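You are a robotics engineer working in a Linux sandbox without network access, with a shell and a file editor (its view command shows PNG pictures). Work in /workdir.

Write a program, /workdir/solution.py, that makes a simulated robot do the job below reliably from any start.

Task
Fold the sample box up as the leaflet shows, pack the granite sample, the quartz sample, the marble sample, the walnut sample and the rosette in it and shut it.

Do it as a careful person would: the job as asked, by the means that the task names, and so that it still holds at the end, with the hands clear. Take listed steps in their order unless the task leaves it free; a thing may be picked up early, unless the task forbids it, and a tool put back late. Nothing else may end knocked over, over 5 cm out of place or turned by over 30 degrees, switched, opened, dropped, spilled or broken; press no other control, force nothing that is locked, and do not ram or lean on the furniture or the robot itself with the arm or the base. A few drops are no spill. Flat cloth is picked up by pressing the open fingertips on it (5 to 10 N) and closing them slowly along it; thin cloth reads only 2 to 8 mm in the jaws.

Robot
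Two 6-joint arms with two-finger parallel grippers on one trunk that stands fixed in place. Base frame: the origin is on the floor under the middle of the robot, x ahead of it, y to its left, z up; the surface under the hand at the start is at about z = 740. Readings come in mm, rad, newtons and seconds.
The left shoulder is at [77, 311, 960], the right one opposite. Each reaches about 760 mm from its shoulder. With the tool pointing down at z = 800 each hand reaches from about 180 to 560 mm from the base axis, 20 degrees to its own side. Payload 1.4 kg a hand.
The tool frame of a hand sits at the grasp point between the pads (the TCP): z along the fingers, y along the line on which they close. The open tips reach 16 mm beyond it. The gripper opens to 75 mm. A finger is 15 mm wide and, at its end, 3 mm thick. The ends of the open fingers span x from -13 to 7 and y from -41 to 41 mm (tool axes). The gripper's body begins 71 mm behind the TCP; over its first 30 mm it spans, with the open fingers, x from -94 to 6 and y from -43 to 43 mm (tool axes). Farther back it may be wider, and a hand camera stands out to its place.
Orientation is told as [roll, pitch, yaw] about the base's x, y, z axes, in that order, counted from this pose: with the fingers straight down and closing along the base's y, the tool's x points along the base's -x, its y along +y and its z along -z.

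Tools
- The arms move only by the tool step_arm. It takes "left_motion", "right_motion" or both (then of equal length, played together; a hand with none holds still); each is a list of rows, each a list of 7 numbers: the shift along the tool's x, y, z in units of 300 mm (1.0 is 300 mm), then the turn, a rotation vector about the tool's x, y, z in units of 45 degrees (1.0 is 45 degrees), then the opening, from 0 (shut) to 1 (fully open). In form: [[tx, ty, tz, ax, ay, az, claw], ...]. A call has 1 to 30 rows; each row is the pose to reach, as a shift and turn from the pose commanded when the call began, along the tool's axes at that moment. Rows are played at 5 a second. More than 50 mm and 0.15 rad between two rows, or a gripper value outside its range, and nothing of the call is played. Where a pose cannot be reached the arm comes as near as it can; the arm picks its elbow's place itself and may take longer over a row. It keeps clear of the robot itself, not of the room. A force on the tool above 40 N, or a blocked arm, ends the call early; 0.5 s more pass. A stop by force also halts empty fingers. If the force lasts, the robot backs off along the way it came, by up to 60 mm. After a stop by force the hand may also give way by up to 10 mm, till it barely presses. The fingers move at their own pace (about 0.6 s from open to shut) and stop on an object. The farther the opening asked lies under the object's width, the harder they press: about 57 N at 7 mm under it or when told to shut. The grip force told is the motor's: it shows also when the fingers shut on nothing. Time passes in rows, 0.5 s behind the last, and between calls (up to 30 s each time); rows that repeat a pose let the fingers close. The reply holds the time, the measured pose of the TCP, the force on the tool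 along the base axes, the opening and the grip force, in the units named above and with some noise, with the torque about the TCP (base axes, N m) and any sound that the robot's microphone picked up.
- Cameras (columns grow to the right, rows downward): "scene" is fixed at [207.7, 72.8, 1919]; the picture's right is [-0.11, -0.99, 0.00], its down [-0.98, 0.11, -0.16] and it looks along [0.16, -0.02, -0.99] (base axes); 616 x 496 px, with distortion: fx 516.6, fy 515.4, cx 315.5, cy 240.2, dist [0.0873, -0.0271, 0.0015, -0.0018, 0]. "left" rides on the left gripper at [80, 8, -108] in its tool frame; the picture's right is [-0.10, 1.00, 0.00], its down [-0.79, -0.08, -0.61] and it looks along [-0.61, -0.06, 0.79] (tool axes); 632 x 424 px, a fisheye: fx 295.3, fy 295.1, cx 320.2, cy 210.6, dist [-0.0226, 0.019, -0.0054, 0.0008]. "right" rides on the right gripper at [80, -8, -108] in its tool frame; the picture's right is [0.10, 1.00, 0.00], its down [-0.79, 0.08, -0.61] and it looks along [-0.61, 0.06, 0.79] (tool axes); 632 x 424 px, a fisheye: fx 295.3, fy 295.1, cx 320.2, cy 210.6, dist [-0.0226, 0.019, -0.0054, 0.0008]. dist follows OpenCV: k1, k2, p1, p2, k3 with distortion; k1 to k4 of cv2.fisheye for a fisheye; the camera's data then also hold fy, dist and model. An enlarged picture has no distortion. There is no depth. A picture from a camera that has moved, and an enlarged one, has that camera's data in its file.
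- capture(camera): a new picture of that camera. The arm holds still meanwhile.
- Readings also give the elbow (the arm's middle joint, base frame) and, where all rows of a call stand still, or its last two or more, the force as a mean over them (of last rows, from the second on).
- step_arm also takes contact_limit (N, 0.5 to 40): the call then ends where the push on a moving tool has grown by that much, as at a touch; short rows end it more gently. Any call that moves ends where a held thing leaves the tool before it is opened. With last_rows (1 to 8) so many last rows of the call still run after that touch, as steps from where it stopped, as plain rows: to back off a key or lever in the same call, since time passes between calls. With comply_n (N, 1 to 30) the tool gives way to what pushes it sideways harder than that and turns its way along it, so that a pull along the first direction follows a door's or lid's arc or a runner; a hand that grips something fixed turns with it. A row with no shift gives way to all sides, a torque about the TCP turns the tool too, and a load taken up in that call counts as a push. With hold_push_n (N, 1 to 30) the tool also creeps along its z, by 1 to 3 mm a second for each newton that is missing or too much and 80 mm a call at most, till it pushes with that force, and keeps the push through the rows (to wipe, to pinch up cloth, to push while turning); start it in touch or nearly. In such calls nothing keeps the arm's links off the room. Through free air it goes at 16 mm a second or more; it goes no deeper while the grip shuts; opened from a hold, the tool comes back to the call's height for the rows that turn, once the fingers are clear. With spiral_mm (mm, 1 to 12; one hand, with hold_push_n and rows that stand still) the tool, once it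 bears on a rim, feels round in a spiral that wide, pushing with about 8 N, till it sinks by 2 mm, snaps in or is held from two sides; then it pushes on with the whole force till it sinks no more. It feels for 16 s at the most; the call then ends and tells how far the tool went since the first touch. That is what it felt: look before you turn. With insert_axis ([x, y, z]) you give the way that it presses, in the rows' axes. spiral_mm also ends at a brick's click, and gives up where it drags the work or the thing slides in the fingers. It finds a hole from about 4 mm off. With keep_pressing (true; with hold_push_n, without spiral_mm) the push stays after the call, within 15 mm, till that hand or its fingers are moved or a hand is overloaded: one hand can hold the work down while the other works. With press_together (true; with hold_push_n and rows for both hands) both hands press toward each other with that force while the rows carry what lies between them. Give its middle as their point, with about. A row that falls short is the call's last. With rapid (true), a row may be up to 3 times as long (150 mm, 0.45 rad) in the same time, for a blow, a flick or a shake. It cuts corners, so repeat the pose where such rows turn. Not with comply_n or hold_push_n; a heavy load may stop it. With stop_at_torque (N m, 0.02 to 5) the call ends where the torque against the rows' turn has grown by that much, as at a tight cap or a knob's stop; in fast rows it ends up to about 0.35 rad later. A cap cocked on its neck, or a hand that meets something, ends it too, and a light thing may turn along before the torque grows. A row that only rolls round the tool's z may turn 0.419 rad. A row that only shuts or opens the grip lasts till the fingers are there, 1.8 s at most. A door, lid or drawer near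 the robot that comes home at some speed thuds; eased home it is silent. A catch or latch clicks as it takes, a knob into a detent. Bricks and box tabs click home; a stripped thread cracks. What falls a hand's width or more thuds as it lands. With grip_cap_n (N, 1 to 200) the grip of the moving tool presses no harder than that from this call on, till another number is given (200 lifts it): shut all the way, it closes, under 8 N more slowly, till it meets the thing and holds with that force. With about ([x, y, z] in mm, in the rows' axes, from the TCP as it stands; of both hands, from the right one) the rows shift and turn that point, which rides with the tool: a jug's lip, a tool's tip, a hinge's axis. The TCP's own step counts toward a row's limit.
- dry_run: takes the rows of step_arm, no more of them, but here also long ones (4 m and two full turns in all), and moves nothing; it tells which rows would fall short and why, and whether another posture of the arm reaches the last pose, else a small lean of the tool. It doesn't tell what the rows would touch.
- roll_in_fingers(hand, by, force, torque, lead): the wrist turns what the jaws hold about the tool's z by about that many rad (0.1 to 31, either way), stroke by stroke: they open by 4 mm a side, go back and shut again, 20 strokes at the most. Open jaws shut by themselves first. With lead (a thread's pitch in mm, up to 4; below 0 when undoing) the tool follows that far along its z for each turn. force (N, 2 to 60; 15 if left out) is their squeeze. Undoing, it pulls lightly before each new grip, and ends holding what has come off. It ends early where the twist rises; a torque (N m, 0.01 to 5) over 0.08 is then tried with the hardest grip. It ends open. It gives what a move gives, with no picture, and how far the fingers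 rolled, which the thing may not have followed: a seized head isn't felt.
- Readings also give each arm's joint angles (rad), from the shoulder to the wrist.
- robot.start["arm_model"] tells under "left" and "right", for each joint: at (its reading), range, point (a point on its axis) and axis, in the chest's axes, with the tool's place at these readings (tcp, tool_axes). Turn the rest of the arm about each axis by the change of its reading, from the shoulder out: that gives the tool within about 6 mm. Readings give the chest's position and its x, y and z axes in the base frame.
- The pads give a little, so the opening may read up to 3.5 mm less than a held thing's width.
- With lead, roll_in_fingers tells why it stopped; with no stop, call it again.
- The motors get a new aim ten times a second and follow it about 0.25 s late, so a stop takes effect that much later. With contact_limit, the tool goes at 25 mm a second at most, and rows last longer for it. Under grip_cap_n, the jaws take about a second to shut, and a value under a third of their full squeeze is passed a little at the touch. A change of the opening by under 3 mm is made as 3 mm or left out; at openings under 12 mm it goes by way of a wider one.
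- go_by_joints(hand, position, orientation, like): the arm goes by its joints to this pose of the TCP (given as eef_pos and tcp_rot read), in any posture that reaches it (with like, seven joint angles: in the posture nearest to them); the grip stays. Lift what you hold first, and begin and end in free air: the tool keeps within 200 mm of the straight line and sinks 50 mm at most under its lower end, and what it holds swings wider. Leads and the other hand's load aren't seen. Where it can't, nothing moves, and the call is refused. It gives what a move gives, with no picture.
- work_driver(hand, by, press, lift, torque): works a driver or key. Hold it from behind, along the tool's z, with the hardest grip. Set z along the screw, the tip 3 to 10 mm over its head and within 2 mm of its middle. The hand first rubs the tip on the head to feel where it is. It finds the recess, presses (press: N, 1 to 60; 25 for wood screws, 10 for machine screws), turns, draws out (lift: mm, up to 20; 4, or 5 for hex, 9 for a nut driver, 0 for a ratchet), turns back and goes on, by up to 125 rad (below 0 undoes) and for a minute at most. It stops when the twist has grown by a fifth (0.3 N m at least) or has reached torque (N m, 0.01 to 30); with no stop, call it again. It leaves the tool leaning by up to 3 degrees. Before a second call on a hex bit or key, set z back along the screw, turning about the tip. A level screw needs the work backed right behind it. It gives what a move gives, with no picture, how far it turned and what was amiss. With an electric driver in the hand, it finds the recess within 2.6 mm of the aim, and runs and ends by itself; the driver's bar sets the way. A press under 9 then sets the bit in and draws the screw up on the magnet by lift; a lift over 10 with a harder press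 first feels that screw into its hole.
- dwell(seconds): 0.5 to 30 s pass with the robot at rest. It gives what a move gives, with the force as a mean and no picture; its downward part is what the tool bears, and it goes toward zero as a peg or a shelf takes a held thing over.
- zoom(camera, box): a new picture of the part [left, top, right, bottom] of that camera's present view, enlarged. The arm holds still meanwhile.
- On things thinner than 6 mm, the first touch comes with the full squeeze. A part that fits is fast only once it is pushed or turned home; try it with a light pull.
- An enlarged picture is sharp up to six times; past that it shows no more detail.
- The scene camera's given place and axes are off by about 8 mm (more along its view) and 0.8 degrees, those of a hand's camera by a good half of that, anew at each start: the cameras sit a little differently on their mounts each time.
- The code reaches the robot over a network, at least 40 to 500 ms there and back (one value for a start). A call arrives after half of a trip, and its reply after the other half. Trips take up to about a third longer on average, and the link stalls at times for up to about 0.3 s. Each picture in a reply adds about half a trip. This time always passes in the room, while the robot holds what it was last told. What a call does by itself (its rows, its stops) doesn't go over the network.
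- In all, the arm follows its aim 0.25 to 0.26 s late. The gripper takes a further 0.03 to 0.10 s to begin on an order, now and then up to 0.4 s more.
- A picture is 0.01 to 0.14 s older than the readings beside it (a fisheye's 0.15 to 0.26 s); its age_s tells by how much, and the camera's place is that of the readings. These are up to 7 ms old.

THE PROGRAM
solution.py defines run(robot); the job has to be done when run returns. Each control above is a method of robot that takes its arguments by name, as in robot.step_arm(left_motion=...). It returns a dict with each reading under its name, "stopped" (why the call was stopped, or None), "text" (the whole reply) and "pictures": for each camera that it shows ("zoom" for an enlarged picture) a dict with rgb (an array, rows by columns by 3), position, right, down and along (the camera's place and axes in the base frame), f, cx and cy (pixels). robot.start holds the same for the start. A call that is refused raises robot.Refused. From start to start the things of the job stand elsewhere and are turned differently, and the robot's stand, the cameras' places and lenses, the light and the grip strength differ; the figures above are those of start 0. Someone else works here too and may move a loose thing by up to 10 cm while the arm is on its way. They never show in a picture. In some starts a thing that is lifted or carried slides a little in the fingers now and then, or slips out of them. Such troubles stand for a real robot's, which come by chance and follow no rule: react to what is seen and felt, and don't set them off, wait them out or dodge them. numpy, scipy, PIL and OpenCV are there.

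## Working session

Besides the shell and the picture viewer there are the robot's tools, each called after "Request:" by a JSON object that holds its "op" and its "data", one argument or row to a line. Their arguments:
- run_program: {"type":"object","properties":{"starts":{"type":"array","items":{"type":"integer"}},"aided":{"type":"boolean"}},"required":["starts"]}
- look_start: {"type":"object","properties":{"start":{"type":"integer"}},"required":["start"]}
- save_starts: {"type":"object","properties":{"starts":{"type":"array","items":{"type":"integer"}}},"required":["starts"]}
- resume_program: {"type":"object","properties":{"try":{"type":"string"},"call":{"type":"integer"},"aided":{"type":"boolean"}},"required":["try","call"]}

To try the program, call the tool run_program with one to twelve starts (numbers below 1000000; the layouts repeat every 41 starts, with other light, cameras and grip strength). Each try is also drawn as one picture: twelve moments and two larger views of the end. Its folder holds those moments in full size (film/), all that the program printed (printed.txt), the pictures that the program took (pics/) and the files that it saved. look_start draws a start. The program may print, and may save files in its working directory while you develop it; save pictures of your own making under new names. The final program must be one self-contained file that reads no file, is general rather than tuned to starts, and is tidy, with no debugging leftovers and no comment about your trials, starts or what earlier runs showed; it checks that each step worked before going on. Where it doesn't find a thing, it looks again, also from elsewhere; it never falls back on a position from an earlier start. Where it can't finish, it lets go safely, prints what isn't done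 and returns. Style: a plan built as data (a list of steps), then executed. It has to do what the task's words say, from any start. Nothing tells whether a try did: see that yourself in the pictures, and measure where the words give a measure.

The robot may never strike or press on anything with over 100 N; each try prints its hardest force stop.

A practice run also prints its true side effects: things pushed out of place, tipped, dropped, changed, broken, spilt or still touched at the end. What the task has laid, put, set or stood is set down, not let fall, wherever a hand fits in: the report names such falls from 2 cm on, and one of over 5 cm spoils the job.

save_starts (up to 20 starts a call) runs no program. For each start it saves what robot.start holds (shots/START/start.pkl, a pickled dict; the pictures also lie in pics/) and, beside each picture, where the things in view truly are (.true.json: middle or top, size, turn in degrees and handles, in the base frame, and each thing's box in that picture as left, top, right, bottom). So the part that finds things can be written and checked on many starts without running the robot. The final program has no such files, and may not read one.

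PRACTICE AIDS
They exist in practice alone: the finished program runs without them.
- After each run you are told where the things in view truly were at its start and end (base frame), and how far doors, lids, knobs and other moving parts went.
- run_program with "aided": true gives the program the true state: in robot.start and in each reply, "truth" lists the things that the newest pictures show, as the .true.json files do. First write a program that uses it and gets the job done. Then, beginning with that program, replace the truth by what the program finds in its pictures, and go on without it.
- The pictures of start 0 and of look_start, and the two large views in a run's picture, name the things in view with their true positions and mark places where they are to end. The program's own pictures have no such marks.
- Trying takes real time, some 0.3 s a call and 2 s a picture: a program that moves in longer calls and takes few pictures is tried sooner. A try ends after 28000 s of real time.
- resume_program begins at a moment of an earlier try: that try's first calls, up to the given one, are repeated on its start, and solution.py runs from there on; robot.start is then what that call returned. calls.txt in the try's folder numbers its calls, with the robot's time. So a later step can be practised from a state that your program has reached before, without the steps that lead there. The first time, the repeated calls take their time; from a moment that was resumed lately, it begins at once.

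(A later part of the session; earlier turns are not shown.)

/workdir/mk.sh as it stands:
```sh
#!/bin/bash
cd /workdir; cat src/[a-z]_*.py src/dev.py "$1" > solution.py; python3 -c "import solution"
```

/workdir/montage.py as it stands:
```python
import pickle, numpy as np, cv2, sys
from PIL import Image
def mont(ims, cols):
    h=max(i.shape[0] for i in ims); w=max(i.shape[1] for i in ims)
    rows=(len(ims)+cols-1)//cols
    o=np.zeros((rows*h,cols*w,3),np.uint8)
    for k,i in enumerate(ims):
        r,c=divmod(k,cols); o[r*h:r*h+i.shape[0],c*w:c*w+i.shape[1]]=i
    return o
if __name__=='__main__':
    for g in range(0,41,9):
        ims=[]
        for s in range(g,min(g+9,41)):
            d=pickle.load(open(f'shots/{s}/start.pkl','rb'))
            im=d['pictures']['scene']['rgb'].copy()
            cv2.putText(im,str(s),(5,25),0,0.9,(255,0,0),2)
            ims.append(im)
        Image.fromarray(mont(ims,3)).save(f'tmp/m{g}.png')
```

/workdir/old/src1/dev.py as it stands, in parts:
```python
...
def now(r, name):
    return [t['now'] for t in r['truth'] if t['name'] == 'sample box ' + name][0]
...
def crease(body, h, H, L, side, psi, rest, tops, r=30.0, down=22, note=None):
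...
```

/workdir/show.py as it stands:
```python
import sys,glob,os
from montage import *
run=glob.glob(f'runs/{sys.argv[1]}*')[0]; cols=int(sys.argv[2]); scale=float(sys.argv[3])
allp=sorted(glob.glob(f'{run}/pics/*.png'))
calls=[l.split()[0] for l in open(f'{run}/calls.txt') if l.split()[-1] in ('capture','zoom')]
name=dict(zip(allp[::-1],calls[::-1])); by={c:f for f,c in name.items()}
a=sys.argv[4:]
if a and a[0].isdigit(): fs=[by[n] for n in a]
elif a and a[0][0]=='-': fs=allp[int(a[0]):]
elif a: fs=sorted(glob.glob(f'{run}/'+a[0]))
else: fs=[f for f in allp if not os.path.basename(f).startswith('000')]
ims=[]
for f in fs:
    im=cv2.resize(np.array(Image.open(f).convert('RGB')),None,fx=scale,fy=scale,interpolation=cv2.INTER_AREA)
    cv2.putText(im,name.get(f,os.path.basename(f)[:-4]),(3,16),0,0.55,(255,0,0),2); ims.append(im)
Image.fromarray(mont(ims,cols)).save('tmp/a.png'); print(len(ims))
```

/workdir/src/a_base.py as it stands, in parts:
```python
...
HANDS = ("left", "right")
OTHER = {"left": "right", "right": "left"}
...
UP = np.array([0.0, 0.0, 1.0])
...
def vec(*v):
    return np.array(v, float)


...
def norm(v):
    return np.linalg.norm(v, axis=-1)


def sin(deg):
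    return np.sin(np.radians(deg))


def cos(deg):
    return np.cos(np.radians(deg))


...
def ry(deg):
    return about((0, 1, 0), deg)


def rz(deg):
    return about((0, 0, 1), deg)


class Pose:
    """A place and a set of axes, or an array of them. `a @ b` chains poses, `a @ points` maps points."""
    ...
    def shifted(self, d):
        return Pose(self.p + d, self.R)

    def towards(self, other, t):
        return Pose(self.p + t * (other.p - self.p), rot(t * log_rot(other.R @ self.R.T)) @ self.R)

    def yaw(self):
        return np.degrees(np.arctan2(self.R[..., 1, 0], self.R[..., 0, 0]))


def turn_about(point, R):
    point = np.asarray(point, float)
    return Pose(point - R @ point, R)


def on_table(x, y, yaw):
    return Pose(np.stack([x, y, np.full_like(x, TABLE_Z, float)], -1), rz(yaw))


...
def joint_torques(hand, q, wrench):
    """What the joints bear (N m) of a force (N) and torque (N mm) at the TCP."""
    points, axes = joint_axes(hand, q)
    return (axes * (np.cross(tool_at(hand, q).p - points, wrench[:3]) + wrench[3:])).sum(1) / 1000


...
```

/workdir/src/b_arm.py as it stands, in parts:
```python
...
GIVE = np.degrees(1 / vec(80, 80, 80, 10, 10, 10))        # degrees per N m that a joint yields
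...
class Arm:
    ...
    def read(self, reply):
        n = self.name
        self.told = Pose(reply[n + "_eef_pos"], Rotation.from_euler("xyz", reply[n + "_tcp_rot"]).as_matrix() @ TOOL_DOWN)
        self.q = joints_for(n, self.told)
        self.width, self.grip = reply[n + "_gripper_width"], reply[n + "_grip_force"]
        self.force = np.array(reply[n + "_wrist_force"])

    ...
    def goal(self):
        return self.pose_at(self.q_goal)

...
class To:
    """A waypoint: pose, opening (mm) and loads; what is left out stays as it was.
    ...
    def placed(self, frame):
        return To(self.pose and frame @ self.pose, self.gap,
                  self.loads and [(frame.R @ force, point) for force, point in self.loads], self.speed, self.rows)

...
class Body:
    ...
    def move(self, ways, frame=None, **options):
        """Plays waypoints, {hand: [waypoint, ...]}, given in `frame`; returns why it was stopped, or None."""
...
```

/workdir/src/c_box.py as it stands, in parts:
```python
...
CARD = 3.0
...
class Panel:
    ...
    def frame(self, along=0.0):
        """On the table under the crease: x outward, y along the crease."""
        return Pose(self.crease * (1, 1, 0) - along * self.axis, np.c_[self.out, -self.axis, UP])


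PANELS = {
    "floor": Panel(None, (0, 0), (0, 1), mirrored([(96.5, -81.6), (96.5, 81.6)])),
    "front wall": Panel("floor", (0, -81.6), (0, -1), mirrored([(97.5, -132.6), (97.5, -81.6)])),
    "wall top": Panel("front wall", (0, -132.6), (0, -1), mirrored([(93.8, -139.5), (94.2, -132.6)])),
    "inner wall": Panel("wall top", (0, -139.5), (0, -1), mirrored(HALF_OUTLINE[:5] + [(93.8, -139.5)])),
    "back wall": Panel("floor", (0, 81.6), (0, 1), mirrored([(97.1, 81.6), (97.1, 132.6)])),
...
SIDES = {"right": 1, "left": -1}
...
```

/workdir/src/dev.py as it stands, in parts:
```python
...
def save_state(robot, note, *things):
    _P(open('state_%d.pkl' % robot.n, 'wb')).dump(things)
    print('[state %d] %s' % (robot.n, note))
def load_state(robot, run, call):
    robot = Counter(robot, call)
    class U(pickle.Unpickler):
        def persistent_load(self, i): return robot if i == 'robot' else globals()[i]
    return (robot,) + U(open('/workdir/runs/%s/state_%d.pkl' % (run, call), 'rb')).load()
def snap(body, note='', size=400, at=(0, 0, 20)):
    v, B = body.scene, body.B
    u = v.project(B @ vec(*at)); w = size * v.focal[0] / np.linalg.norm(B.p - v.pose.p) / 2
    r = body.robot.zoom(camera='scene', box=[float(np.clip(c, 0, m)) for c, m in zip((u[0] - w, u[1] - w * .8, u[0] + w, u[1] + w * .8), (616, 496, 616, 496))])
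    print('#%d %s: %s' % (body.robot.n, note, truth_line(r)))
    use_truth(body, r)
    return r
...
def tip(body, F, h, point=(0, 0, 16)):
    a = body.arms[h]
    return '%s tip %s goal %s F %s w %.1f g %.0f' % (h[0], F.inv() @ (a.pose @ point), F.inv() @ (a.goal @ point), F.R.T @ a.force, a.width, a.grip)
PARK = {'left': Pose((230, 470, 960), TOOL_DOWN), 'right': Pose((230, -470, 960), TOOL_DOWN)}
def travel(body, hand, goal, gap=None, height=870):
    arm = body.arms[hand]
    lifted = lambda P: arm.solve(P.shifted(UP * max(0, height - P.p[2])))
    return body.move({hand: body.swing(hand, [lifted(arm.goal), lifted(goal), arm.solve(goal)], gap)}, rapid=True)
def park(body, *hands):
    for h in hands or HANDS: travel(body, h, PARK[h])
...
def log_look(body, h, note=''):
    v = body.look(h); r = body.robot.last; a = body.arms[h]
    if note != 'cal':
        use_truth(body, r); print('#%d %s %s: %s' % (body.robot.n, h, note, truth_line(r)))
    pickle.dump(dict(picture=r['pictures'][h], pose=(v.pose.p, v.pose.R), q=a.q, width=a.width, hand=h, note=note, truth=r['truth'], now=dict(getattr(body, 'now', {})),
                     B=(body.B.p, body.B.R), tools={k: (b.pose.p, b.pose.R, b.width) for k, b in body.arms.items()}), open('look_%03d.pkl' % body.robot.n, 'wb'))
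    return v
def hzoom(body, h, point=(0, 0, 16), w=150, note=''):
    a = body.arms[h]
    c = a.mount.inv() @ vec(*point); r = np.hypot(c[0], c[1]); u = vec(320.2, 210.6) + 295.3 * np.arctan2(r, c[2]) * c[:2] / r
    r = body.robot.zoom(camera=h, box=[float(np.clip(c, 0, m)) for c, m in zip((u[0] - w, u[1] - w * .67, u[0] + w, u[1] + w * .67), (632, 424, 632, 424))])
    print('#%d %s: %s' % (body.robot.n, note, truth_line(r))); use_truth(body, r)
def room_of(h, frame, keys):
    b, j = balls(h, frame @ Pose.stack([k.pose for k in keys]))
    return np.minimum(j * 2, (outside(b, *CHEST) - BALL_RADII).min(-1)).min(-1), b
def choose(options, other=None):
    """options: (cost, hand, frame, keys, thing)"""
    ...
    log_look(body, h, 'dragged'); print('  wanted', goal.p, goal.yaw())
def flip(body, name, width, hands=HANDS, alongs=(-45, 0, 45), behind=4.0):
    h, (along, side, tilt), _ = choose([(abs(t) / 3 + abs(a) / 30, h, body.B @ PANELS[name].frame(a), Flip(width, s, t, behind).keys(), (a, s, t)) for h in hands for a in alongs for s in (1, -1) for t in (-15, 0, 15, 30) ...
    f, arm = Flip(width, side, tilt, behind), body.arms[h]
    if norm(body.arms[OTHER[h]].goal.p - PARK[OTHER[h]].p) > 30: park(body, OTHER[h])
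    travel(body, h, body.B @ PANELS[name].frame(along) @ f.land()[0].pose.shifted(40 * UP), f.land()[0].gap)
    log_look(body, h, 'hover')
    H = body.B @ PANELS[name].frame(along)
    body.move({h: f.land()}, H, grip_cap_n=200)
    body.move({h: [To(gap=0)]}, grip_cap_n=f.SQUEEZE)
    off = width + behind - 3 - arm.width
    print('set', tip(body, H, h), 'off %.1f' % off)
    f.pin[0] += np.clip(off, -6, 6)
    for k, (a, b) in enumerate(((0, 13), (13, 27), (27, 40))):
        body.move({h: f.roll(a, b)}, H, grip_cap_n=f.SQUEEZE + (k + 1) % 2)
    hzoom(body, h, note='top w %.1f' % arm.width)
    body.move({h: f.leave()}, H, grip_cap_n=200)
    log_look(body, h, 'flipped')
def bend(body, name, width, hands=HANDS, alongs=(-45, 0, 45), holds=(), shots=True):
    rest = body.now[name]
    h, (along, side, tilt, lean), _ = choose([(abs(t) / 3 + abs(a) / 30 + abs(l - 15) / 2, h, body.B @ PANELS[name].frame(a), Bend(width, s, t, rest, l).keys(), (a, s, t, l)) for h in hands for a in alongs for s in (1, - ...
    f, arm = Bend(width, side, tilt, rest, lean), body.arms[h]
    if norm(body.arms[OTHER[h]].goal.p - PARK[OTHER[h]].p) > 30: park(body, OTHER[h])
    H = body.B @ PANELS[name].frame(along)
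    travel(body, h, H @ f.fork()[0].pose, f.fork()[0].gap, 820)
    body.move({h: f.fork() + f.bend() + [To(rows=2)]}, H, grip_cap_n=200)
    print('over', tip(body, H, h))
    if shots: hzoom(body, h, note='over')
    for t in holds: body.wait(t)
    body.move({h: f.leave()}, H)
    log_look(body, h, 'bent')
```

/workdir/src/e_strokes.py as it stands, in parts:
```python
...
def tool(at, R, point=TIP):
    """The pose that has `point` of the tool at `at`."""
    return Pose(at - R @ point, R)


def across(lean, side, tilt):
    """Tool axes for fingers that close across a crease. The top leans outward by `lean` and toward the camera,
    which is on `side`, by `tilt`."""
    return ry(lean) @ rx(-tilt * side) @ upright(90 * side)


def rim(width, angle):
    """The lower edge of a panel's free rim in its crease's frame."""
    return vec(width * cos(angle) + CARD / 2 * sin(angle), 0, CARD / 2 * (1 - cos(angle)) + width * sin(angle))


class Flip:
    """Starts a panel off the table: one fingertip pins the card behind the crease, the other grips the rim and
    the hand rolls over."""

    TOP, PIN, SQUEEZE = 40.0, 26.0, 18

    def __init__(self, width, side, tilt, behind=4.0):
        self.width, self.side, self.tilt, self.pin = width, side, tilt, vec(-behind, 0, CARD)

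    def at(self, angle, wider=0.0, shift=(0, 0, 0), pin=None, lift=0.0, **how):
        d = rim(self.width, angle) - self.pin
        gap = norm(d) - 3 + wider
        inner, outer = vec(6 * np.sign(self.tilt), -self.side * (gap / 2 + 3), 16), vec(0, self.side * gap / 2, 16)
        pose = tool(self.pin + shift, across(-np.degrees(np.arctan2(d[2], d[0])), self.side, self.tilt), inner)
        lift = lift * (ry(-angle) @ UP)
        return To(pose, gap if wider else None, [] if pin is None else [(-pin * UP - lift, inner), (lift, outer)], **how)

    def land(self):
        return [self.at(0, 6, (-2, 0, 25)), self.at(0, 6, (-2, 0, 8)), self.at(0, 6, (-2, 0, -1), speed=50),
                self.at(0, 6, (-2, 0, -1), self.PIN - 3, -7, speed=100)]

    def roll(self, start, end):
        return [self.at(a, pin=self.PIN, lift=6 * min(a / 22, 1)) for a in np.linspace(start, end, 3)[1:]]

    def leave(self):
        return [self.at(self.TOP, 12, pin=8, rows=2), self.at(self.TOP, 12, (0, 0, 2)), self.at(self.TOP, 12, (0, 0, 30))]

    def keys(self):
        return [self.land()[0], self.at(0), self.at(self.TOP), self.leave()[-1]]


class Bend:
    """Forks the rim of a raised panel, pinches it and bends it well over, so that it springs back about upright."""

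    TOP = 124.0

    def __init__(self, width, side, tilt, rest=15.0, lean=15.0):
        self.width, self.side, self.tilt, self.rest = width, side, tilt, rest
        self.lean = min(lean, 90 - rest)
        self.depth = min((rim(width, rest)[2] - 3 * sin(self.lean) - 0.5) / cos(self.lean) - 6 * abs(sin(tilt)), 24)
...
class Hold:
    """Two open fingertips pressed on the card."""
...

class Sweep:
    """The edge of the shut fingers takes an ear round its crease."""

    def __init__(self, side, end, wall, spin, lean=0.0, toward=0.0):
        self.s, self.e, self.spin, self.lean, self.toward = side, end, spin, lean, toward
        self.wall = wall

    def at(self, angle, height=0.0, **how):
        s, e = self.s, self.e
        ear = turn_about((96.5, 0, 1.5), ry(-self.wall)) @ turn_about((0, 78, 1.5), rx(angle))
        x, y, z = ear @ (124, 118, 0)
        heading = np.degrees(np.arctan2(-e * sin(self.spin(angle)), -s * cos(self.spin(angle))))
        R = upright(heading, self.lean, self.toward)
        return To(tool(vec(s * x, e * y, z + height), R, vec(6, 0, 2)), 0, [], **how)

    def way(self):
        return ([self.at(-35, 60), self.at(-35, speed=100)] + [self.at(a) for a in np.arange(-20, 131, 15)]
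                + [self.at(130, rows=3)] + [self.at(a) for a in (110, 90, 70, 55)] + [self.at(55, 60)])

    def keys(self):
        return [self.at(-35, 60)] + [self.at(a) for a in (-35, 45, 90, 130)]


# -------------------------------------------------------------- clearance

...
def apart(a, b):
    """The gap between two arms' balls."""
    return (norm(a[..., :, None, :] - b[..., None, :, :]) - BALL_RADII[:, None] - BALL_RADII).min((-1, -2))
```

```bash
cd /workdir
python3 - <<'E'
s=open('src/e_strokes.py').read()
a=s.index('class Sweep'); b=s.index('# -------------------------------------------------------------- clearance')
s=s[:a]+'''class Twist:
    """Pinches an ear from above and turns it round its crease; in the frame of its side's crease."""

    TOP = 126.0

    def __init__(self, end, side, tilt, wall, rest=70.0, start=0.0):
        self.end, self.side, self.tilt, self.wall, self.rest, self.start = end, side, tilt, wall, rest, start

    def at(self, angle, gap=0.0, out=0.0, wall=None, **how):
        wall = self.wall if wall is None else wall
        radius = 32 if self.side != self.end else 42
        ear = turn_about((0, 0, CARD / 2), ry(90 - wall)) @ turn_about((0, self.end * 78, 0), rz(self.end * angle))
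        return To(ear @ tool(vec(0, self.end * (78 + radius), 30 + out), across(0, self.side, self.tilt)), gap, [], **how)

    def fork(self):
        top = Pose(rim(45, self.rest) - rim(45, self.wall))
        return [self.at(self.start, 40, 55).placed(top), self.at(self.start, 40, speed=100).placed(top), self.at(self.start, 3, rows=3)]

    def turn(self):
        return [self.at(self.start)] + [self.at(a) for a in np.linspace(self.start, self.TOP, 10)[1:]] + [self.at(self.TOP, rows=2)]

    def leave(self):
        return [self.at(105), self.at(90), self.at(90, 30), self.at(90, 30, 60)]

    def keys(self):
        return self.fork()[:2] + [self.at(a) for a in (45, 90, self.TOP)] + self.leave()[-1:]


'''+s[b:]
open('src/e_strokes.py','w').write(s)
s=open('src/dev.py').read()
s+='''def carry(body, goal, names=('right side', 'left side'), hands=HANDS):
    B = body.B
    opts = []
    for name in names:
        rest = body.now[name]
        if rest < 40: continue
        for h in hands:
            for a in (-45, 0, 45):
                for s in (1, -1):
                    for t in (-15, 0, 15, 30):
                        for l in (20, 0, -15):
                            f = Bend(51.3, s, t, rest, l); F = PANELS[name].frame(a)
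                            ks = [k.placed(b @ F) for b in (B, B.towards(goal, 0.5), goal) for k in (f.at(90 - f.lean), f.at(90 - f.lean, 0, (0, 0, 40)))]
                            opts.append((abs(t) / 3 + abs(a) / 30 + abs(l - 20) / 6, h, Pose(), ks, (name, a, s, t, l)))
    h, (name, a, s, t, l), _ = choose(opts)
    if norm(body.arms[OTHER[h]].goal.p - PARK[OTHER[h]].p) > 30: park(body, OTHER[h])
    f = Bend(51.3, s, t, body.now[name], l); F = PANELS[name].frame(a); g = 90 - f.lean
    travel(body, h, B @ F @ f.fork()[0].pose, f.fork()[0].gap + 12, 820)
    way = [k.placed(B @ F) for k in f.fork() + [f.at(g, -2, rows=2), f.at(g, -3)]]
    way += [f.at(g, -3, (0, 0, 2)).placed(B.towards(goal, k / 4) @ F) for k in range(5)]
    way += [k.placed(goal @ F) for k in (f.at(g, -3, rows=2), f.at(g, 30, rows=2), f.at(g, 30, (0, 0, 45)))]
    body.move({h: way}, grip_cap_n=200)
    log_look(body, h, 'carried'); print('  box', body.B.p, body.B.yaw(), 'wanted', goal.p, goal.yaw())
def twist(body, side, end, hands=HANDS):
    name = side + ' side'; F = body.B @ PANELS[name].frame(); e = SIDES[side] * (1 if end == 'back' else -1); rest = body.now[name]
    h, (s, t, w), _ = choose([(abs(t) / 3 + abs(w - 80) / 5, h, F, Twist(e, s, t, w, rest).keys(), (s, t, w)) for h in hands for s in (1, -1) for t in (-15, 0, 15) for w in (70, 80, 90)])
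    if norm(body.arms[OTHER[h]].goal.p - PARK[OTHER[h]].p) > 30: park(body, OTHER[h])
    f = Twist(e, s, t, w, rest)
    travel(body, h, F @ f.fork()[0].pose, 40, 840)
    log_look(body, h, 'hover')
    body.move({h: f.fork() + f.turn()}, F, grip_cap_n=200)
    hzoom(body, h, note='twisted')
    body.move({h: f.leave()}, F)
    log_look(body, h, side + ' ' + end + ' ear')
'''
open('src/dev.py','w').write(s)
E
cat > exp/e9.py <<'E'
def run(robot):
    robot, body = load_state(robot, '029_start39', 68)
    carry(body, on_table(330, -120, 180))
    save_state(robot, 'carried', body)
    Flip.PIN, Flip.SQUEEZE = 18, 11
    flip(body, 'left side', 51.3, hands=('right',))
    if body.now['left side'] < 8: return
    bend(body, 'left side', 51.3, holds=(10,))
    save_state(robot, 'sides', body)
    carry(body, on_table(380, -60, 190))
    twist(body, 'right', 'front')
    twist(body, 'left', 'front')
    park(body); snap(body, 'end')
    save_state(robot, 'end', body)
E
./mk.sh exp/e9.py
```

```text
(no output)
```

Request:
{"op": "resume_program", "data": {
  "try": "029_start39",
  "call": 68,
  "aided": true
}}

```text
start 39: the program ran to its end; ended at 184 s after 13 calls; force stops 0; side effects: none; picture: runs/031_start39/film.png
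truly, at the start (base frame, mm): sample box middle [420.0, -113.0, 741.0], turned -165.0 degrees; granite sample middle [377.0, 186.0, 750.0], turned 70.0 degrees; sample box inside top [420.0, -114.0, 743.0], turned -165.0 degrees; quartz sample middle [477.0, 130.0, 750.0], turned -102.0 degrees; marble sample middle [259.0, 308.0, 750.0], turned 135.0 degrees; walnut sample middle [607.0, 226.0, 749.0], turned -94.0 degrees; rosette middle [506.0, 245.0, 750.0], turned -142.0 degrees; sample box right front ear middle [275.0, -39.0, 741.0], turned to -0.0 degrees (shut 90.0, open 0.0); sample box inner wall middle [378.0, 47.0, 741.0], turned to -0.0 degrees (shut 90.0, open 0.0); sample box right side middle [301.0, -143.0, 741.0], turned to 0.0 degrees (shut 90.0, open 0.0); sample box front wall middle [393.0, -9.0, 741.0], turned to -0.0 degrees (shut 90.0, open 0.0); sample box wall top middle [386.0, 19.0, 741.0], turned to -0.0 degrees (shut 90.0, open 0.0); sample box left front ear middle [511.0, 22.0, 741.0], turned to -0.0 degrees (shut 90.0, open 0.0); sample box right back ear middle [328.0, -246.0, 741.0], turned to 0.0 degrees (shut 90.0, open 0.0); sample box back wall middle [447.0, -216.0, 741.0], turned to -0.0 degrees (shut 90.0, open 0.0); sample box left side middle [538.0, -82.0, 741.0], turned to 0.0 degrees (shut 90.0, open 0.0)
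truly, at the end (base frame, mm): sample box middle [353.0, -128.0, 742.0], turned 178.0 degrees; granite sample middle [377.0, 186.0, 750.0], turned 70.0 degrees; sample box inside top [353.0, -129.0, 743.0], turned 178.0 degrees; quartz sample middle [477.0, 130.0, 750.0], turned -102.0 degrees; marble sample middle [259.0, 308.0, 750.0], turned 135.0 degrees; walnut sample middle [607.0, 226.0, 749.0], turned -94.0 degrees; rosette middle [506.0, 245.0, 750.0], turned -142.0 degrees; sample box left side middle [475.0, -131.0, 744.0], turned to 5.8 degrees (shut 90.0, open 0.0); sample box left back ear middle [472.0, -238.0, 744.0], turned to 0.1 degrees (shut 90.0, open 0.0); sample box left front ear middle [477.0, -23.0, 744.0], turned to 0.2 degrees (shut 90.0, open 0.0); sample box back wall middle [350.0, -235.0, 742.0], turned to -0.0 degrees (shut 90.0, open 0.0); sample box front wall middle [356.0, -20.0, 742.0], turned to 0.0 degrees (shut 90.0, open 0.0); sample box wall top middle [356.0, 8.0, 742.0], turned to -0.0 degrees (shut 90.0, open 0.0); sample box inner wall middle [357.0, 37.0, 742.0], turned to 0.0 degrees (shut 90.0, open 0.0); sample box left lid wing middle [459.0, -343.0, 742.0], turned to 0.4 degrees (shut 90.0, open 0.0); sample box right side middle [248.0, -125.0, 766.0], turned to 71.7 degrees (shut 90.0, open 0.0)
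truly, parts that move: sample box right front ear turns from 90 (shut) to 0 (open) degrees: -0 at the start, -0 to -0 on the way, -0 at the end; sample box inner wall turns from 90 (shut) to 0 (open) degrees: -0 at the start, -0 to -0 on the way, 0 at the end; sample box right side turns from 90 (shut) to 0 (open) degrees: 0 at the start, 0 to 121.7 on the way, 71.7 at the end; sample box front wall turns from 90 (shut) to 0 (open) degrees: -0 at the start, -0 to 0.4 on the way, 0 at the end; sample box wall top turns from 90 (shut) to 0 (open) degrees: -0 at the start, -0 to -0 on the way, -0 at the end; sample box left front ear turns from 90 (shut) to 0 (open) degrees: -0 at the start, -0 to 0.2 on the way, 0.2 at the end; sample box right back ear turns from 90 (shut) to 0 (open) degrees: 0 at the start, 0 to 0 on the way, 0 at the end; sample box back wall turns from 90 (shut) to 0 (open) degrees: -0 at the start, -0 to -0 on the way, -0 at the end
chose right ('right side', 0, 1, 0, -15) room 37
#71 right carried: box [352, -127, 742] y178 t0 RS=72 LS=1
  box [ 349.9 -122.9  740. ] 178.58997338272295 wanted [ 330. -120.  740.] 180.0
[state 71] carried
chose right (0, -1, 0) room 56
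#73 right hover: box [352, -127, 742] y178 t0 LS=1
set r tip [25.   0.2 -2.1] goal [26.1 -0.   0.2] F [ 0.9  1.5 15.1] w 50.8 g 14 off 1.5
#79 top w 24.1: box [355, -128, 741] y178 t0 LS=6 RS=72
#81 right flipped: box [353, -128, 742] y178 t0 LS=6 RS=72
```

```bash
cd /workdir; python3 show.py 031 2 0.8
```

```text
5
```

View /workdir/tmp/a.png

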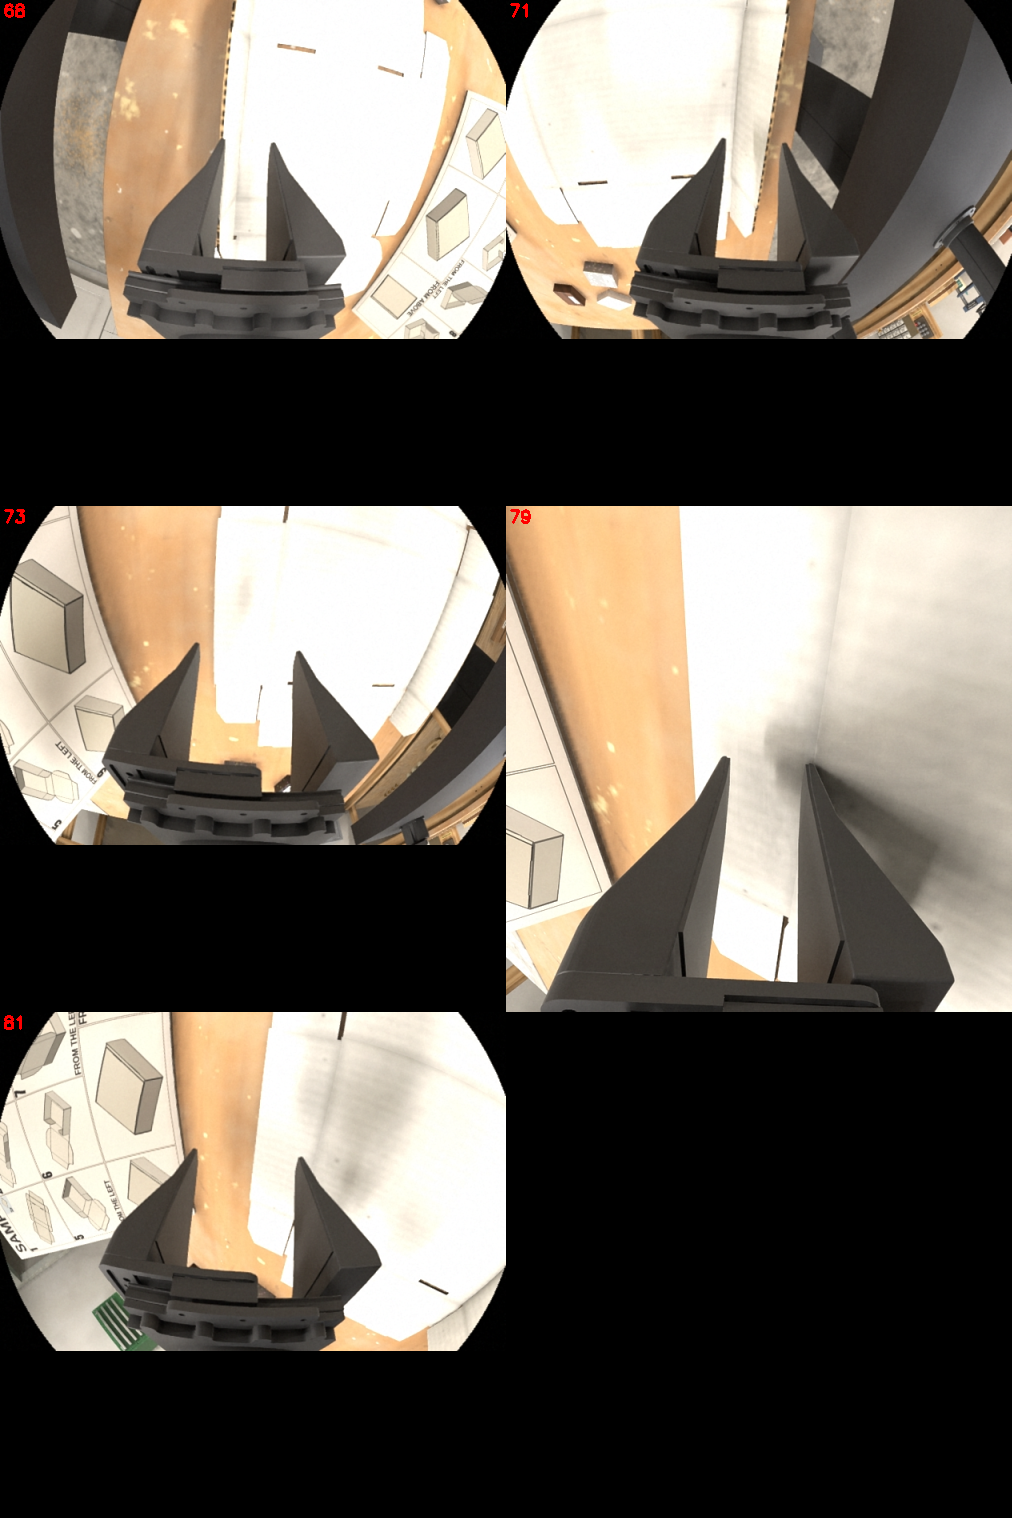

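```bash
cd /workdir; python3 - <<'E'
s=open('src/e_strokes.py').read()
a=s.index('class Flip'); b=s.index('class Bend')
s=s[:a]+'''class Flip:
    """Starts a panel off the table: one fingertip pins the card behind the crease, the other grips the rim and
    the hand rolls over."""

    ROLL, PIN, SQUEEZE = 34.0, 24.0, 17

    def __init__(self, width, side, tilt, rest=0.0, behind=4.0):
        self.side, self.tilt, self.pin = side, tilt, vec(-behind, 0, CARD)
        self.span = rim(width, rest)[0] + behind - 3

    def at(self, roll, wider=0.0, shift=(0, 0, 0), pin=0.0, lift=0.0, **how):
        gap = self.span + wider
        inner, outer = vec(6 * np.sign(self.tilt), -self.side * (gap / 2 + 3), 16), vec(0, self.side * gap / 2, 16)
        pose = tool(self.pin + shift, across(3 - roll, self.side, self.tilt), inner)
        lift = lift * (ry(-roll) @ UP)
        return To(pose, gap if wider else None, [(-pin * UP - lift, inner), (lift, outer)], **how)

    def land(self):
        return [self.at(0, 7, (-2, 0, 25)), self.at(0, 7, (-2, 0, 8)), self.at(0, 7, (-2, 0, -1), speed=50),
                self.at(0, 7, (-2, 0, -1), self.PIN - 3, -7, speed=100)]

    def roll(self, start, end):
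        return [self.at(a, pin=self.PIN, lift=6 * min(a / 24, 1)) for a in np.linspace(start, end, 3)[1:]]

    def leave(self):
        return [self.at(self.ROLL, 12, pin=8, rows=2), self.at(self.ROLL, 12, (0, 0, 2)), self.at(self.ROLL, 12, (0, 0, 30))]

    def keys(self):
        return [self.land()[0], self.at(0), self.at(self.ROLL), self.leave()[-1]]


'''+s[b:]
open('src/e_strokes.py','w').write(s)
s=open('src/dev.py').read()
a=s.index('def flip('); b=s.index('def bend(')
s=s[:a]+'''def flip(body, name, width, hands=HANDS, alongs=(-45, 0, 45), behind=4.0, steps=(0, 17, 34), enough=13):
    for attempt in range(4):
        rest = max(body.now[name], 0)
        if rest >= enough: return True
        h, (along, side, tilt), _ = choose([(abs(t) / 2 + abs(a) / 30, h, body.B @ PANELS[name].frame(a), Flip(width, s, t, rest, behind).keys(), (a, s, t)) for h in hands for a in alongs for s in (1, -1) for t in (-15, 0, 15)])
        f, arm = Flip(width, side, tilt, rest, behind), body.arms[h]
        if norm(body.arms[OTHER[h]].goal.p - PARK[OTHER[h]].p) > 30: park(body, OTHER[h])
        if not attempt:
            travel(body, h, body.B @ PANELS[name].frame(along) @ f.land()[0].pose.shifted(40 * UP), f.land()[0].gap)
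            log_look(body, h, 'hover')
        H = body.B @ PANELS[name].frame(along)
        body.move({h: f.land()}, H, grip_cap_n=200)
        body.move({h: [To(gap=0)]}, grip_cap_n=f.SQUEEZE)
        off = f.span - 1 - arm.width
        print('set', tip(body, H, h), 'off %.1f' % off)
        f.pin[0] += np.clip(off, -6, 6); f.span -= np.clip(off, -6, 6)
        for k, (a, b) in enumerate(zip(steps, steps[1:])):
            body.move({h: f.roll(a, b)}, H, grip_cap_n=f.SQUEEZE + (k + 1) % 2)
            print('   ', b, tip(body, H, h), 'give', GIVE * joint_torques(h, arm.q, arm.push))
        body.move({h: f.leave()}, H, grip_cap_n=200)
        log_look(body, h, 'flipped')
    return body.now[name] >= enough
'''+s[b:]
s=s.replace('''    way += [k.placed(goal @ F) for k in (f.at(g, -3, rows=2), f.at(g, 30, rows=2), f.at(g, 30, (0, 0, 45)))]''','''    way += [k.placed(goal @ F) for k in (f.at(g, -3, rows=2), f.at(f.rest, rows=4), f.at(f.rest, 24, (8, 0, 0), rows=2), f.at(f.rest, 24, (8, 0, 45)))]''')
open('src/dev.py','w').write(s)
E
cat > exp/e9.py <<'E'
def run(robot):
    robot, body = load_state(robot, '031_start39', 71)
    if not flip(body, 'left side', 51.3, hands=('right',)): return
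    bend(body, 'left side', 51.3, holds=(10,))
    save_state(robot, 'sides', body)
    carry(body, on_table(380, -60, 190))
    twist(body, 'right', 'front')
    twist(body, 'left', 'front')
    park(body); snap(body, 'end')
    save_state(robot, 'end', body)
E
./mk.sh exp/e9.py
```

```text
(no output)
```

Request:
{"op": "resume_program", "data": {
  "try": "031_start39",
  "call": 71,
  "aided": true
}}

```text
start 39: the program ran to its end; ended at 267 s after 41 calls; force stops 0; side effects: none; picture: runs/032_start39/film.png
truly, at the start (base frame, mm): sample box middle [420.0, -113.0, 741.0], turned -165.0 degrees; granite sample middle [377.0, 186.0, 750.0], turned 70.0 degrees; sample box inside top [420.0, -114.0, 743.0], turned -165.0 degrees; quartz sample middle [477.0, 130.0, 750.0], turned -102.0 degrees; marble sample middle [259.0, 308.0, 750.0], turned 135.0 degrees; walnut sample middle [607.0, 226.0, 749.0], turned -94.0 degrees; rosette middle [506.0, 245.0, 750.0], turned -142.0 degrees; sample box right front ear middle [275.0, -39.0, 741.0], turned to -0.0 degrees (shut 90.0, open 0.0); sample box inner wall middle [378.0, 47.0, 741.0], turned to -0.0 degrees (shut 90.0, open 0.0); sample box right side middle [301.0, -143.0, 741.0], turned to 0.0 degrees (shut 90.0, open 0.0); sample box front wall middle [393.0, -9.0, 741.0], turned to -0.0 degrees (shut 90.0, open 0.0); sample box wall top middle [386.0, 19.0, 741.0], turned to -0.0 degrees (shut 90.0, open 0.0); sample box left front ear middle [511.0, 22.0, 741.0], turned to -0.0 degrees (shut 90.0, open 0.0); sample box right back ear middle [328.0, -246.0, 741.0], turned to 0.0 degrees (shut 90.0, open 0.0); sample box back wall middle [447.0, -216.0, 741.0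], turned to -0.0 degrees (shut 90.0, open 0.0); sample box left side middle [538.0, -82.0, 741.0], turned to 0.0 degrees (shut 90.0, open 0.0)
truly, at the end (base frame, mm): sample box middle [396.0, -89.0, 742.0], turned -162.0 degrees; granite sample middle [377.0, 186.0, 750.0], turned 70.0 degrees; sample box inside top [396.0, -90.0, 743.0], turned -162.0 degrees; quartz sample middle [480.0, 131.0, 750.0], turned -101.0 degrees; marble sample middle [259.0, 308.0, 750.0], turned 135.0 degrees; walnut sample middle [607.0, 226.0, 749.0], turned -94.0 degrees; rosette middle [506.0, 245.0, 750.0], turned -142.0 degrees; sample box right lid wing middle [354.0, -325.0, 742.0], turned to 0.2 degrees (shut 90.0, open 0.0); sample box right back ear middle [328.0, -222.0, 766.0], turned to 0.0 degrees (shut 90.0, open 0.0); sample box lid flap middle [489.0, -381.0, 742.0], turned to 0.1 degrees (shut 90.0, open 0.0); sample box lid middle [460.0, -288.0, 741.0], turned to 0.0 degrees (shut 90.0, open 0.0); sample box right side middle [296.0, -121.0, 766.0], turned to 70.4 degrees (shut 90.0, open 0.0); sample box back wall middle [429.0, -191.0, 741.0], turned to -0.0 degrees (shut 90.0, open 0.0)
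truly, parts that move: sample box right front ear turns from 90 (shut) to 0 (open) degrees: -0 at the start, -0 to 123.1 on the way, 63.7 at the end; sample box inner wall turns from 90 (shut) to 0 (open) degrees: -0 at the start, -0 to -0 on the way, 0 at the end; sample box right side turns from 90 (shut) to 0 (open) degrees: 0 at the start, 0 to 89.3 on the way, 70.4 at the end; sample box front wall turns from 90 (shut) to 0 (open) degrees: -0 at the start, -0 to 0.8 on the way, 0.7 at the end; sample box wall top turns from 90 (shut) to 0 (open) degrees: -0 at the start, -0 to -0 on the way, 0 at the end; sample box left front ear turns from 90 (shut) to 0 (open) degrees: -0 at the start, -0 to 114.8 on the way, 59.2 at the end; sample box right back ear turns from 90 (shut) to 0 (open) degrees: 0 at the start, 0 to 0 on the way, 0 at the end; sample box back wall turns from 90 (shut) to 0 (open) degrees: -0 at the start, -0.2 to 0.4 on the way, -0 at the end
chose right (0, -1, 0) room 56
#73 right hover: box [352, -127, 742] y178 t0 LS=1
set r tip [26.2 -0.1 -2.8] goal [26.6 -0.   0.3] F [-0.2  0.2 21.8] w 49.9 g 14 off 1.4
    17 r tip [23.8  1.7  4.9] goal [25.  -0.   9.9] F [-0.7 -1.8 19.9] w 47.9 g 15 give [ 0.   6.7  3.5 -0.2 -5.6  1.5]
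    34 r tip [16.9 -0.6  9.9] goal [21.8 -0.  17.6] F [ 3.4  1.6 20.6] w 47.8 g 14 give [ 0.   6.6  3.7  6.8 -8.4  3.1]
#79 right flipped: box [354, -127, 742] y178 t0 LS=12 RS=72
chose right (0, -1, 0) room 55
set r tip [25.   1.5 -3.1] goal [26.2 -0.   0.3] F [-0.   0.4 21. ] w 50.8 g 15 off -0.3
    17 r tip [23.   3.5  5. ] goal [23.8 -0.  10. ] F [ 2.6  2.  20.8] w 47.4 g 16 give [ 0.   6.8  3.5 -0.1 -5.4  1.5]
    34 r tip [16.1  1.6 10. ] goal [20.5 -0.  17.9] F [ 2.7  0.9 18.7] w 46.7 g 15 give [ 0.   6.6  3.7  6.7 -8.3  3.1]
#85 right flipped: box [356, -127, 742] y178 t0 LS=19 RS=72
chose right (0, -1, 0, 8) room 31
over r tip [-25.1  -2.   32.7] goal [-19.7  -0.   30.7] F [-2.2  1.3  6.9] w 2.6 g 12
#88 over: box [351, -127, 741] y178 t0 LS=122 RS=72
#91 right bent: box [347, -127, 742] y180 t0 LS=72 RS=72
[state 91] sides
chose right ('left side', 0, -1, 0, 0) room 31
#94 right carried: box [380, -68, 742] y-170 t0 LS=72 RS=71
  box [377.  -62.9 740. ] -169.81140871729505 wanted [380. -60. 740.] -170.0
chose right (1, 0, 90) room 7
#96 right hover: box [380, -68, 742] y-170 t0 RS=71 LS=72
#99 twisted: box [380, -72, 742] y-173 t0 RFE=123 RS=89 LS=72
#101 right right front ear: box [380, -74, 742] y-173 t0 RFE=64 RS=70 LS=72
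chose left (1, 0, 90) room 29
#104 left hover: box [380, -74, 742] y-173 t0 LS=72 RFE=64 RS=70
#107 twisted: box [395, -89, 742] y-162 t0 LFE=115 LS=90 FW=1 RFE=64 RS=70
#109 left left front ear: box [396, -89, 742] y-162 t0 LFE=59 FW=1 LS=71 RFE=64 RS=70
#112 end: box [396, -89, 742] y-162 t0 RS=70
[state 112] end
```

```bash
cd /workdir
cat >> src/e_strokes.py <<'E'


class Roll:
    """Lifts the front by its rim with the back of the fingers, stands the wall up and rolls the inner wall over."""

    HINGE = vec(-81.6, 1.5)

    def __init__(self, side, tilt, lean=22.0, along=0.0):
        self.side, self.tilt, self.lean, self.along = side, tilt, lean, along

    def at(self, y, z, lean, gap=0.0, force=(0, 0), squeeze=0.0, **how):
        """The leading fingertip's front corner is at (y, z)."""
        point = vec(6 * np.sign(self.tilt), -self.side * (gap / 2 + 3), 16)
        R = rz(-90) @ across(lean, self.side, self.tilt)
        return To(tool(vec(self.along, y, z), R, point), gap - squeeze, [(vec(0, *force), point)], **how)

    def land(self):
        return [self.at(-197, 60, self.lean), self.at(-197, 8, self.lean), self.at(-195, 0, self.lean, speed=50),
                self.at(-188.6, 0, self.lean, force=(3, -3), speed=50), self.at(-188.6, 0, self.lean, force=(8, -2), speed=50), To(rows=2)]

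    def lift(self, angles=(2, 5, 10, 15, 20, 30, 40, 50)):
        way = []
        for a in angles:
            out = vec(-cos(a), sin(a))
            force = -np.interp(a, (5, 20), (7, 1.5)) * out + min(a / 10, 1) * 1.2 * vec(sin(a), cos(a))
            way.append(self.at(*(self.HINGE + np.interp(a, (0, 20), (107, 102)) * out), self.lean, force=force, speed=80))
        return way

    def stand(self):
        return [self.at(-120, 84, self.lean, force=(1.5, 0), speed=80), self.at(-80, 84, self.lean, force=(2, 0), speed=80)]

    def over(self, angles):
        way = []
        for a in angles:
            y, z = vec(-81.6, 52.5) + 6.9 * vec(sin(a / 2), cos(a / 2)) + 33 * vec(sin(a), cos(a)) + 1.5 * vec(-cos(a), sin(a))
            lean = np.interp(a, (20, 90), (self.lean, 0))
            gap = np.interp(a, (30, 80), (0, 1)) * (y + 85 + np.interp(a, (90, 130), (10, 0)))
            way.append(self.at(y + np.interp(a, (80, 110), (0, 3)), z, lean, gap, 4 * vec(cos(a), -sin(a)) * (a < 100, 1), speed=80))
        return way

    def keys(self):
        return self.land()[:3] + self.stand() + self.over((90, 180))
E
cat > exp/e10.py <<'E'
def run(robot):
    robot, body = load_state(robot, '032_start39', 112)
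    carry(body, on_table(370, -90, 185))
    B = body.B
    _, (s, t), b = choose([(abs(t) / 3, 'left', B, Roll(s, t).keys(), (s, t)) for s in (1, -1) for t in (0, 15)])
    f = Roll(s, t)
    park(body, 'left')
    H = Hold((0, 190), 90, 0)
    print('holder room', room_of('right', B, H.keys())[0], apart(room_of('right', B, H.keys())[1][:, None], b).min())
    travel(body, 'right', B @ H.at(70).pose, 70); body.move({'right': H.land(18)}, B, grip_cap_n=200)
    travel(body, 'left', B @ f.land()[0].pose, 0)
    log_look(body, 'left', 'hover')
    save_state(robot, 'ready', body, f, H)
    B = body.B
    def go(way, note):
        body.move({'left': way}, B); print(tip(body, B, 'left')); hzoom(body, 'right', (-60, 0, 0), 130, note)
    go(f.land(), 'landed')
    go(f.lift((2, 5, 10)), '10')
    go(f.lift((15, 20, 30, 40, 50)), '50')
    if body.now['front wall'] < 10: return
    go(f.stand(), 'stand')
    save_state(robot, 'stand', body, f, H)
    for a in ((20, 40, 60), (75, 90), (105, 120), (135, 150), (165, 180)):
        go(f.over(a), str(a[-1]))
    hzoom(body, 'left')
    save_state(robot, 'end', body, f, H)
E
./mk.sh exp/e10.py
```

```text
(no output)
```

Request:
{"op": "resume_program", "data": {
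  "try": "032_start39",
  "call": 112,
  "aided": true
}}

```text
start 39: the program ran to its end; ended at 290 s after 14 calls; force stops 0; side effects: sample box lid is still touched; picture: runs/033_start39/film.png
truly, at the start (base frame, mm): sample box middle [420.0, -113.0, 741.0], turned -165.0 degrees; granite sample middle [377.0, 186.0, 750.0], turned 70.0 degrees; sample box inside top [420.0, -114.0, 743.0], turned -165.0 degrees; quartz sample middle [477.0, 130.0, 750.0], turned -102.0 degrees; marble sample middle [259.0, 308.0, 750.0], turned 135.0 degrees; walnut sample middle [607.0, 226.0, 749.0], turned -94.0 degrees; rosette middle [506.0, 245.0, 750.0], turned -142.0 degrees; sample box right front ear middle [275.0, -39.0, 741.0], turned to -0.0 degrees (shut 90.0, open 0.0); sample box inner wall middle [378.0, 47.0, 741.0], turned to -0.0 degrees (shut 90.0, open 0.0); sample box right side middle [301.0, -143.0, 741.0], turned to 0.0 degrees (shut 90.0, open 0.0); sample box front wall middle [393.0, -9.0, 741.0], turned to -0.0 degrees (shut 90.0, open 0.0); sample box wall top middle [386.0, 19.0, 741.0], turned to -0.0 degrees (shut 90.0, open 0.0); sample box left front ear middle [511.0, 22.0, 741.0], turned to -0.0 degrees (shut 90.0, open 0.0); sample box right back ear middle [328.0, -246.0, 741.0], turned to 0.0 degrees (shut 90.0, open 0.0); sample box back wall middle [447.0, -216.0, 741.0], turned to -0.0 degrees (shut 90.0, open 0.0); sample box left side middle [538.0, -82.0, 741.0], turned to 0.0 degrees (shut 90.0, open 0.0)
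truly, at the end (base frame, mm): sample box middle [377.0, -96.0, 742.0], turned -176.0 degrees; granite sample middle [377.0, 186.0, 750.0], turned 70.0 degrees; sample box inside top [377.0, -98.0, 743.0], turned -176.0 degrees; quartz sample middle [480.0, 131.0, 750.0], turned -101.0 degrees; walnut sample middle [607.0, 226.0, 749.0], turned -94.0 degrees; rosette middle [506.0, 245.0, 750.0], turned -142.0 degrees; sample box lid middle [392.0, -305.0, 741.0], turned to 0.1 degrees (shut 90.0, open 0.0); sample box back wall middle [384.0, -203.0, 742.0], turned to -0.1 degrees (shut 90.0, open 0.0); sample box wall top middle [367.0, 40.0, 742.0], turned to 0.0 degrees (shut 90.0, open 0.0); sample box inner wall middle [365.0, 68.0, 742.0], turned to 0.0 degrees (shut 90.0, open 0.0); sample box front wall middle [369.0, 11.0, 742.0], turned to 0.1 degrees (shut 90.0, open 0.0); sample box left front ear middle [451.0, 3.0, 774.0], turned to 59.0 degrees (shut 90.0, open 0.0); sample box right lid wing middle [281.0, -316.0, 742.0], turned to 0.2 degrees (shut 90.0, open 0.0); sample box left lid wing middle [503.0, -300.0, 742.0], turned to 0.4 degrees (shut 90.0, open 0.0); sample box lid flap middle [399.0, -402.0, 742.0], turned to 0.1 degrees (shut 90.0, open 0.0); sample box right front ear middle [291.0, -11.0, 774.0], turned to 63.6 degrees (shut 90.0, open 0.0)
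truly, parts that move: sample box right front ear turns from 90 (shut) to 0 (open) degrees: -0 at the start, -0 to 123.1 on the way, 63.6 at the end; sample box inner wall turns from 90 (shut) to 0 (open) degrees: -0 at the start, -0 to -0 on the way, 0 at the end; sample box right side turns from 90 (shut) to 0 (open) degrees: 0 at the start, 0 to 89.3 on the way, 72.1 at the end; sample box front wall turns from 90 (shut) to 0 (open) degrees: -0 at the start, -0 to 0.8 on the way, 0.1 at the end; sample box wall top turns from 90 (shut) to 0 (open) degrees: -0 at the start, -0 to -0 on the way, 0 at the end; sample box left front ear turns from 90 (shut) to 0 (open) degrees: -0 at the start, -0 to 114.8 on the way, 59 at the end; sample box right back ear turns from 90 (shut) to 0 (open) degrees: 0 at the start, 0 to 0 on the way, 0 at the end; sample box back wall turns from 90 (shut) to 0 (open) degrees: -0 at the start, -0.2 to 0.4 on the way, -0.1 at the end
chose right ('right side', 0, 1, 0, 0) room 36
#115 right carried: box [377, -96, 742] y-176 t0 RS=72 RFE=64 LFE=59 LS=71
  box [374.1 -91.2 740. ] -175.5694046012934 wanted [370. -90. 740.] -175.00000000000003
chose left (1, 0) room 53
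holder room 69.15029253214965 98.21831734915506
#120 left hover: box [377, -96, 742] y-176 t0
[state 120] ready
l tip [  -2.7 -185.9    1.1] goal [   0.1 -191.4   -1.1] F [ 2.6 -6.8  1.1] w 0.0 g 41
#122 landed: box [377, -96, 742] y-176 t0 LFE=59
l tip [  -6.7 -161.7   31.4] goal [   0.1 -187.3   18.5] F [ 4.2 -2.3  0.4] w 0.0 g 41
#124 10: box [377, -96, 742] y-176 t0 LFE=59 RFE=64
l tip [  -1.7 -140.    80.8] goal [   0.1 -150.    78.5] F [-2.   0.5 -0.9] w 0.0 g 41
#126 50: box [377, -96, 742] y-176 t0 LFE=59 RFE=64
```

```bash
cd /workdir; python3 show.py 033 3 0.7 120 122 124 126
```

```text
4
```

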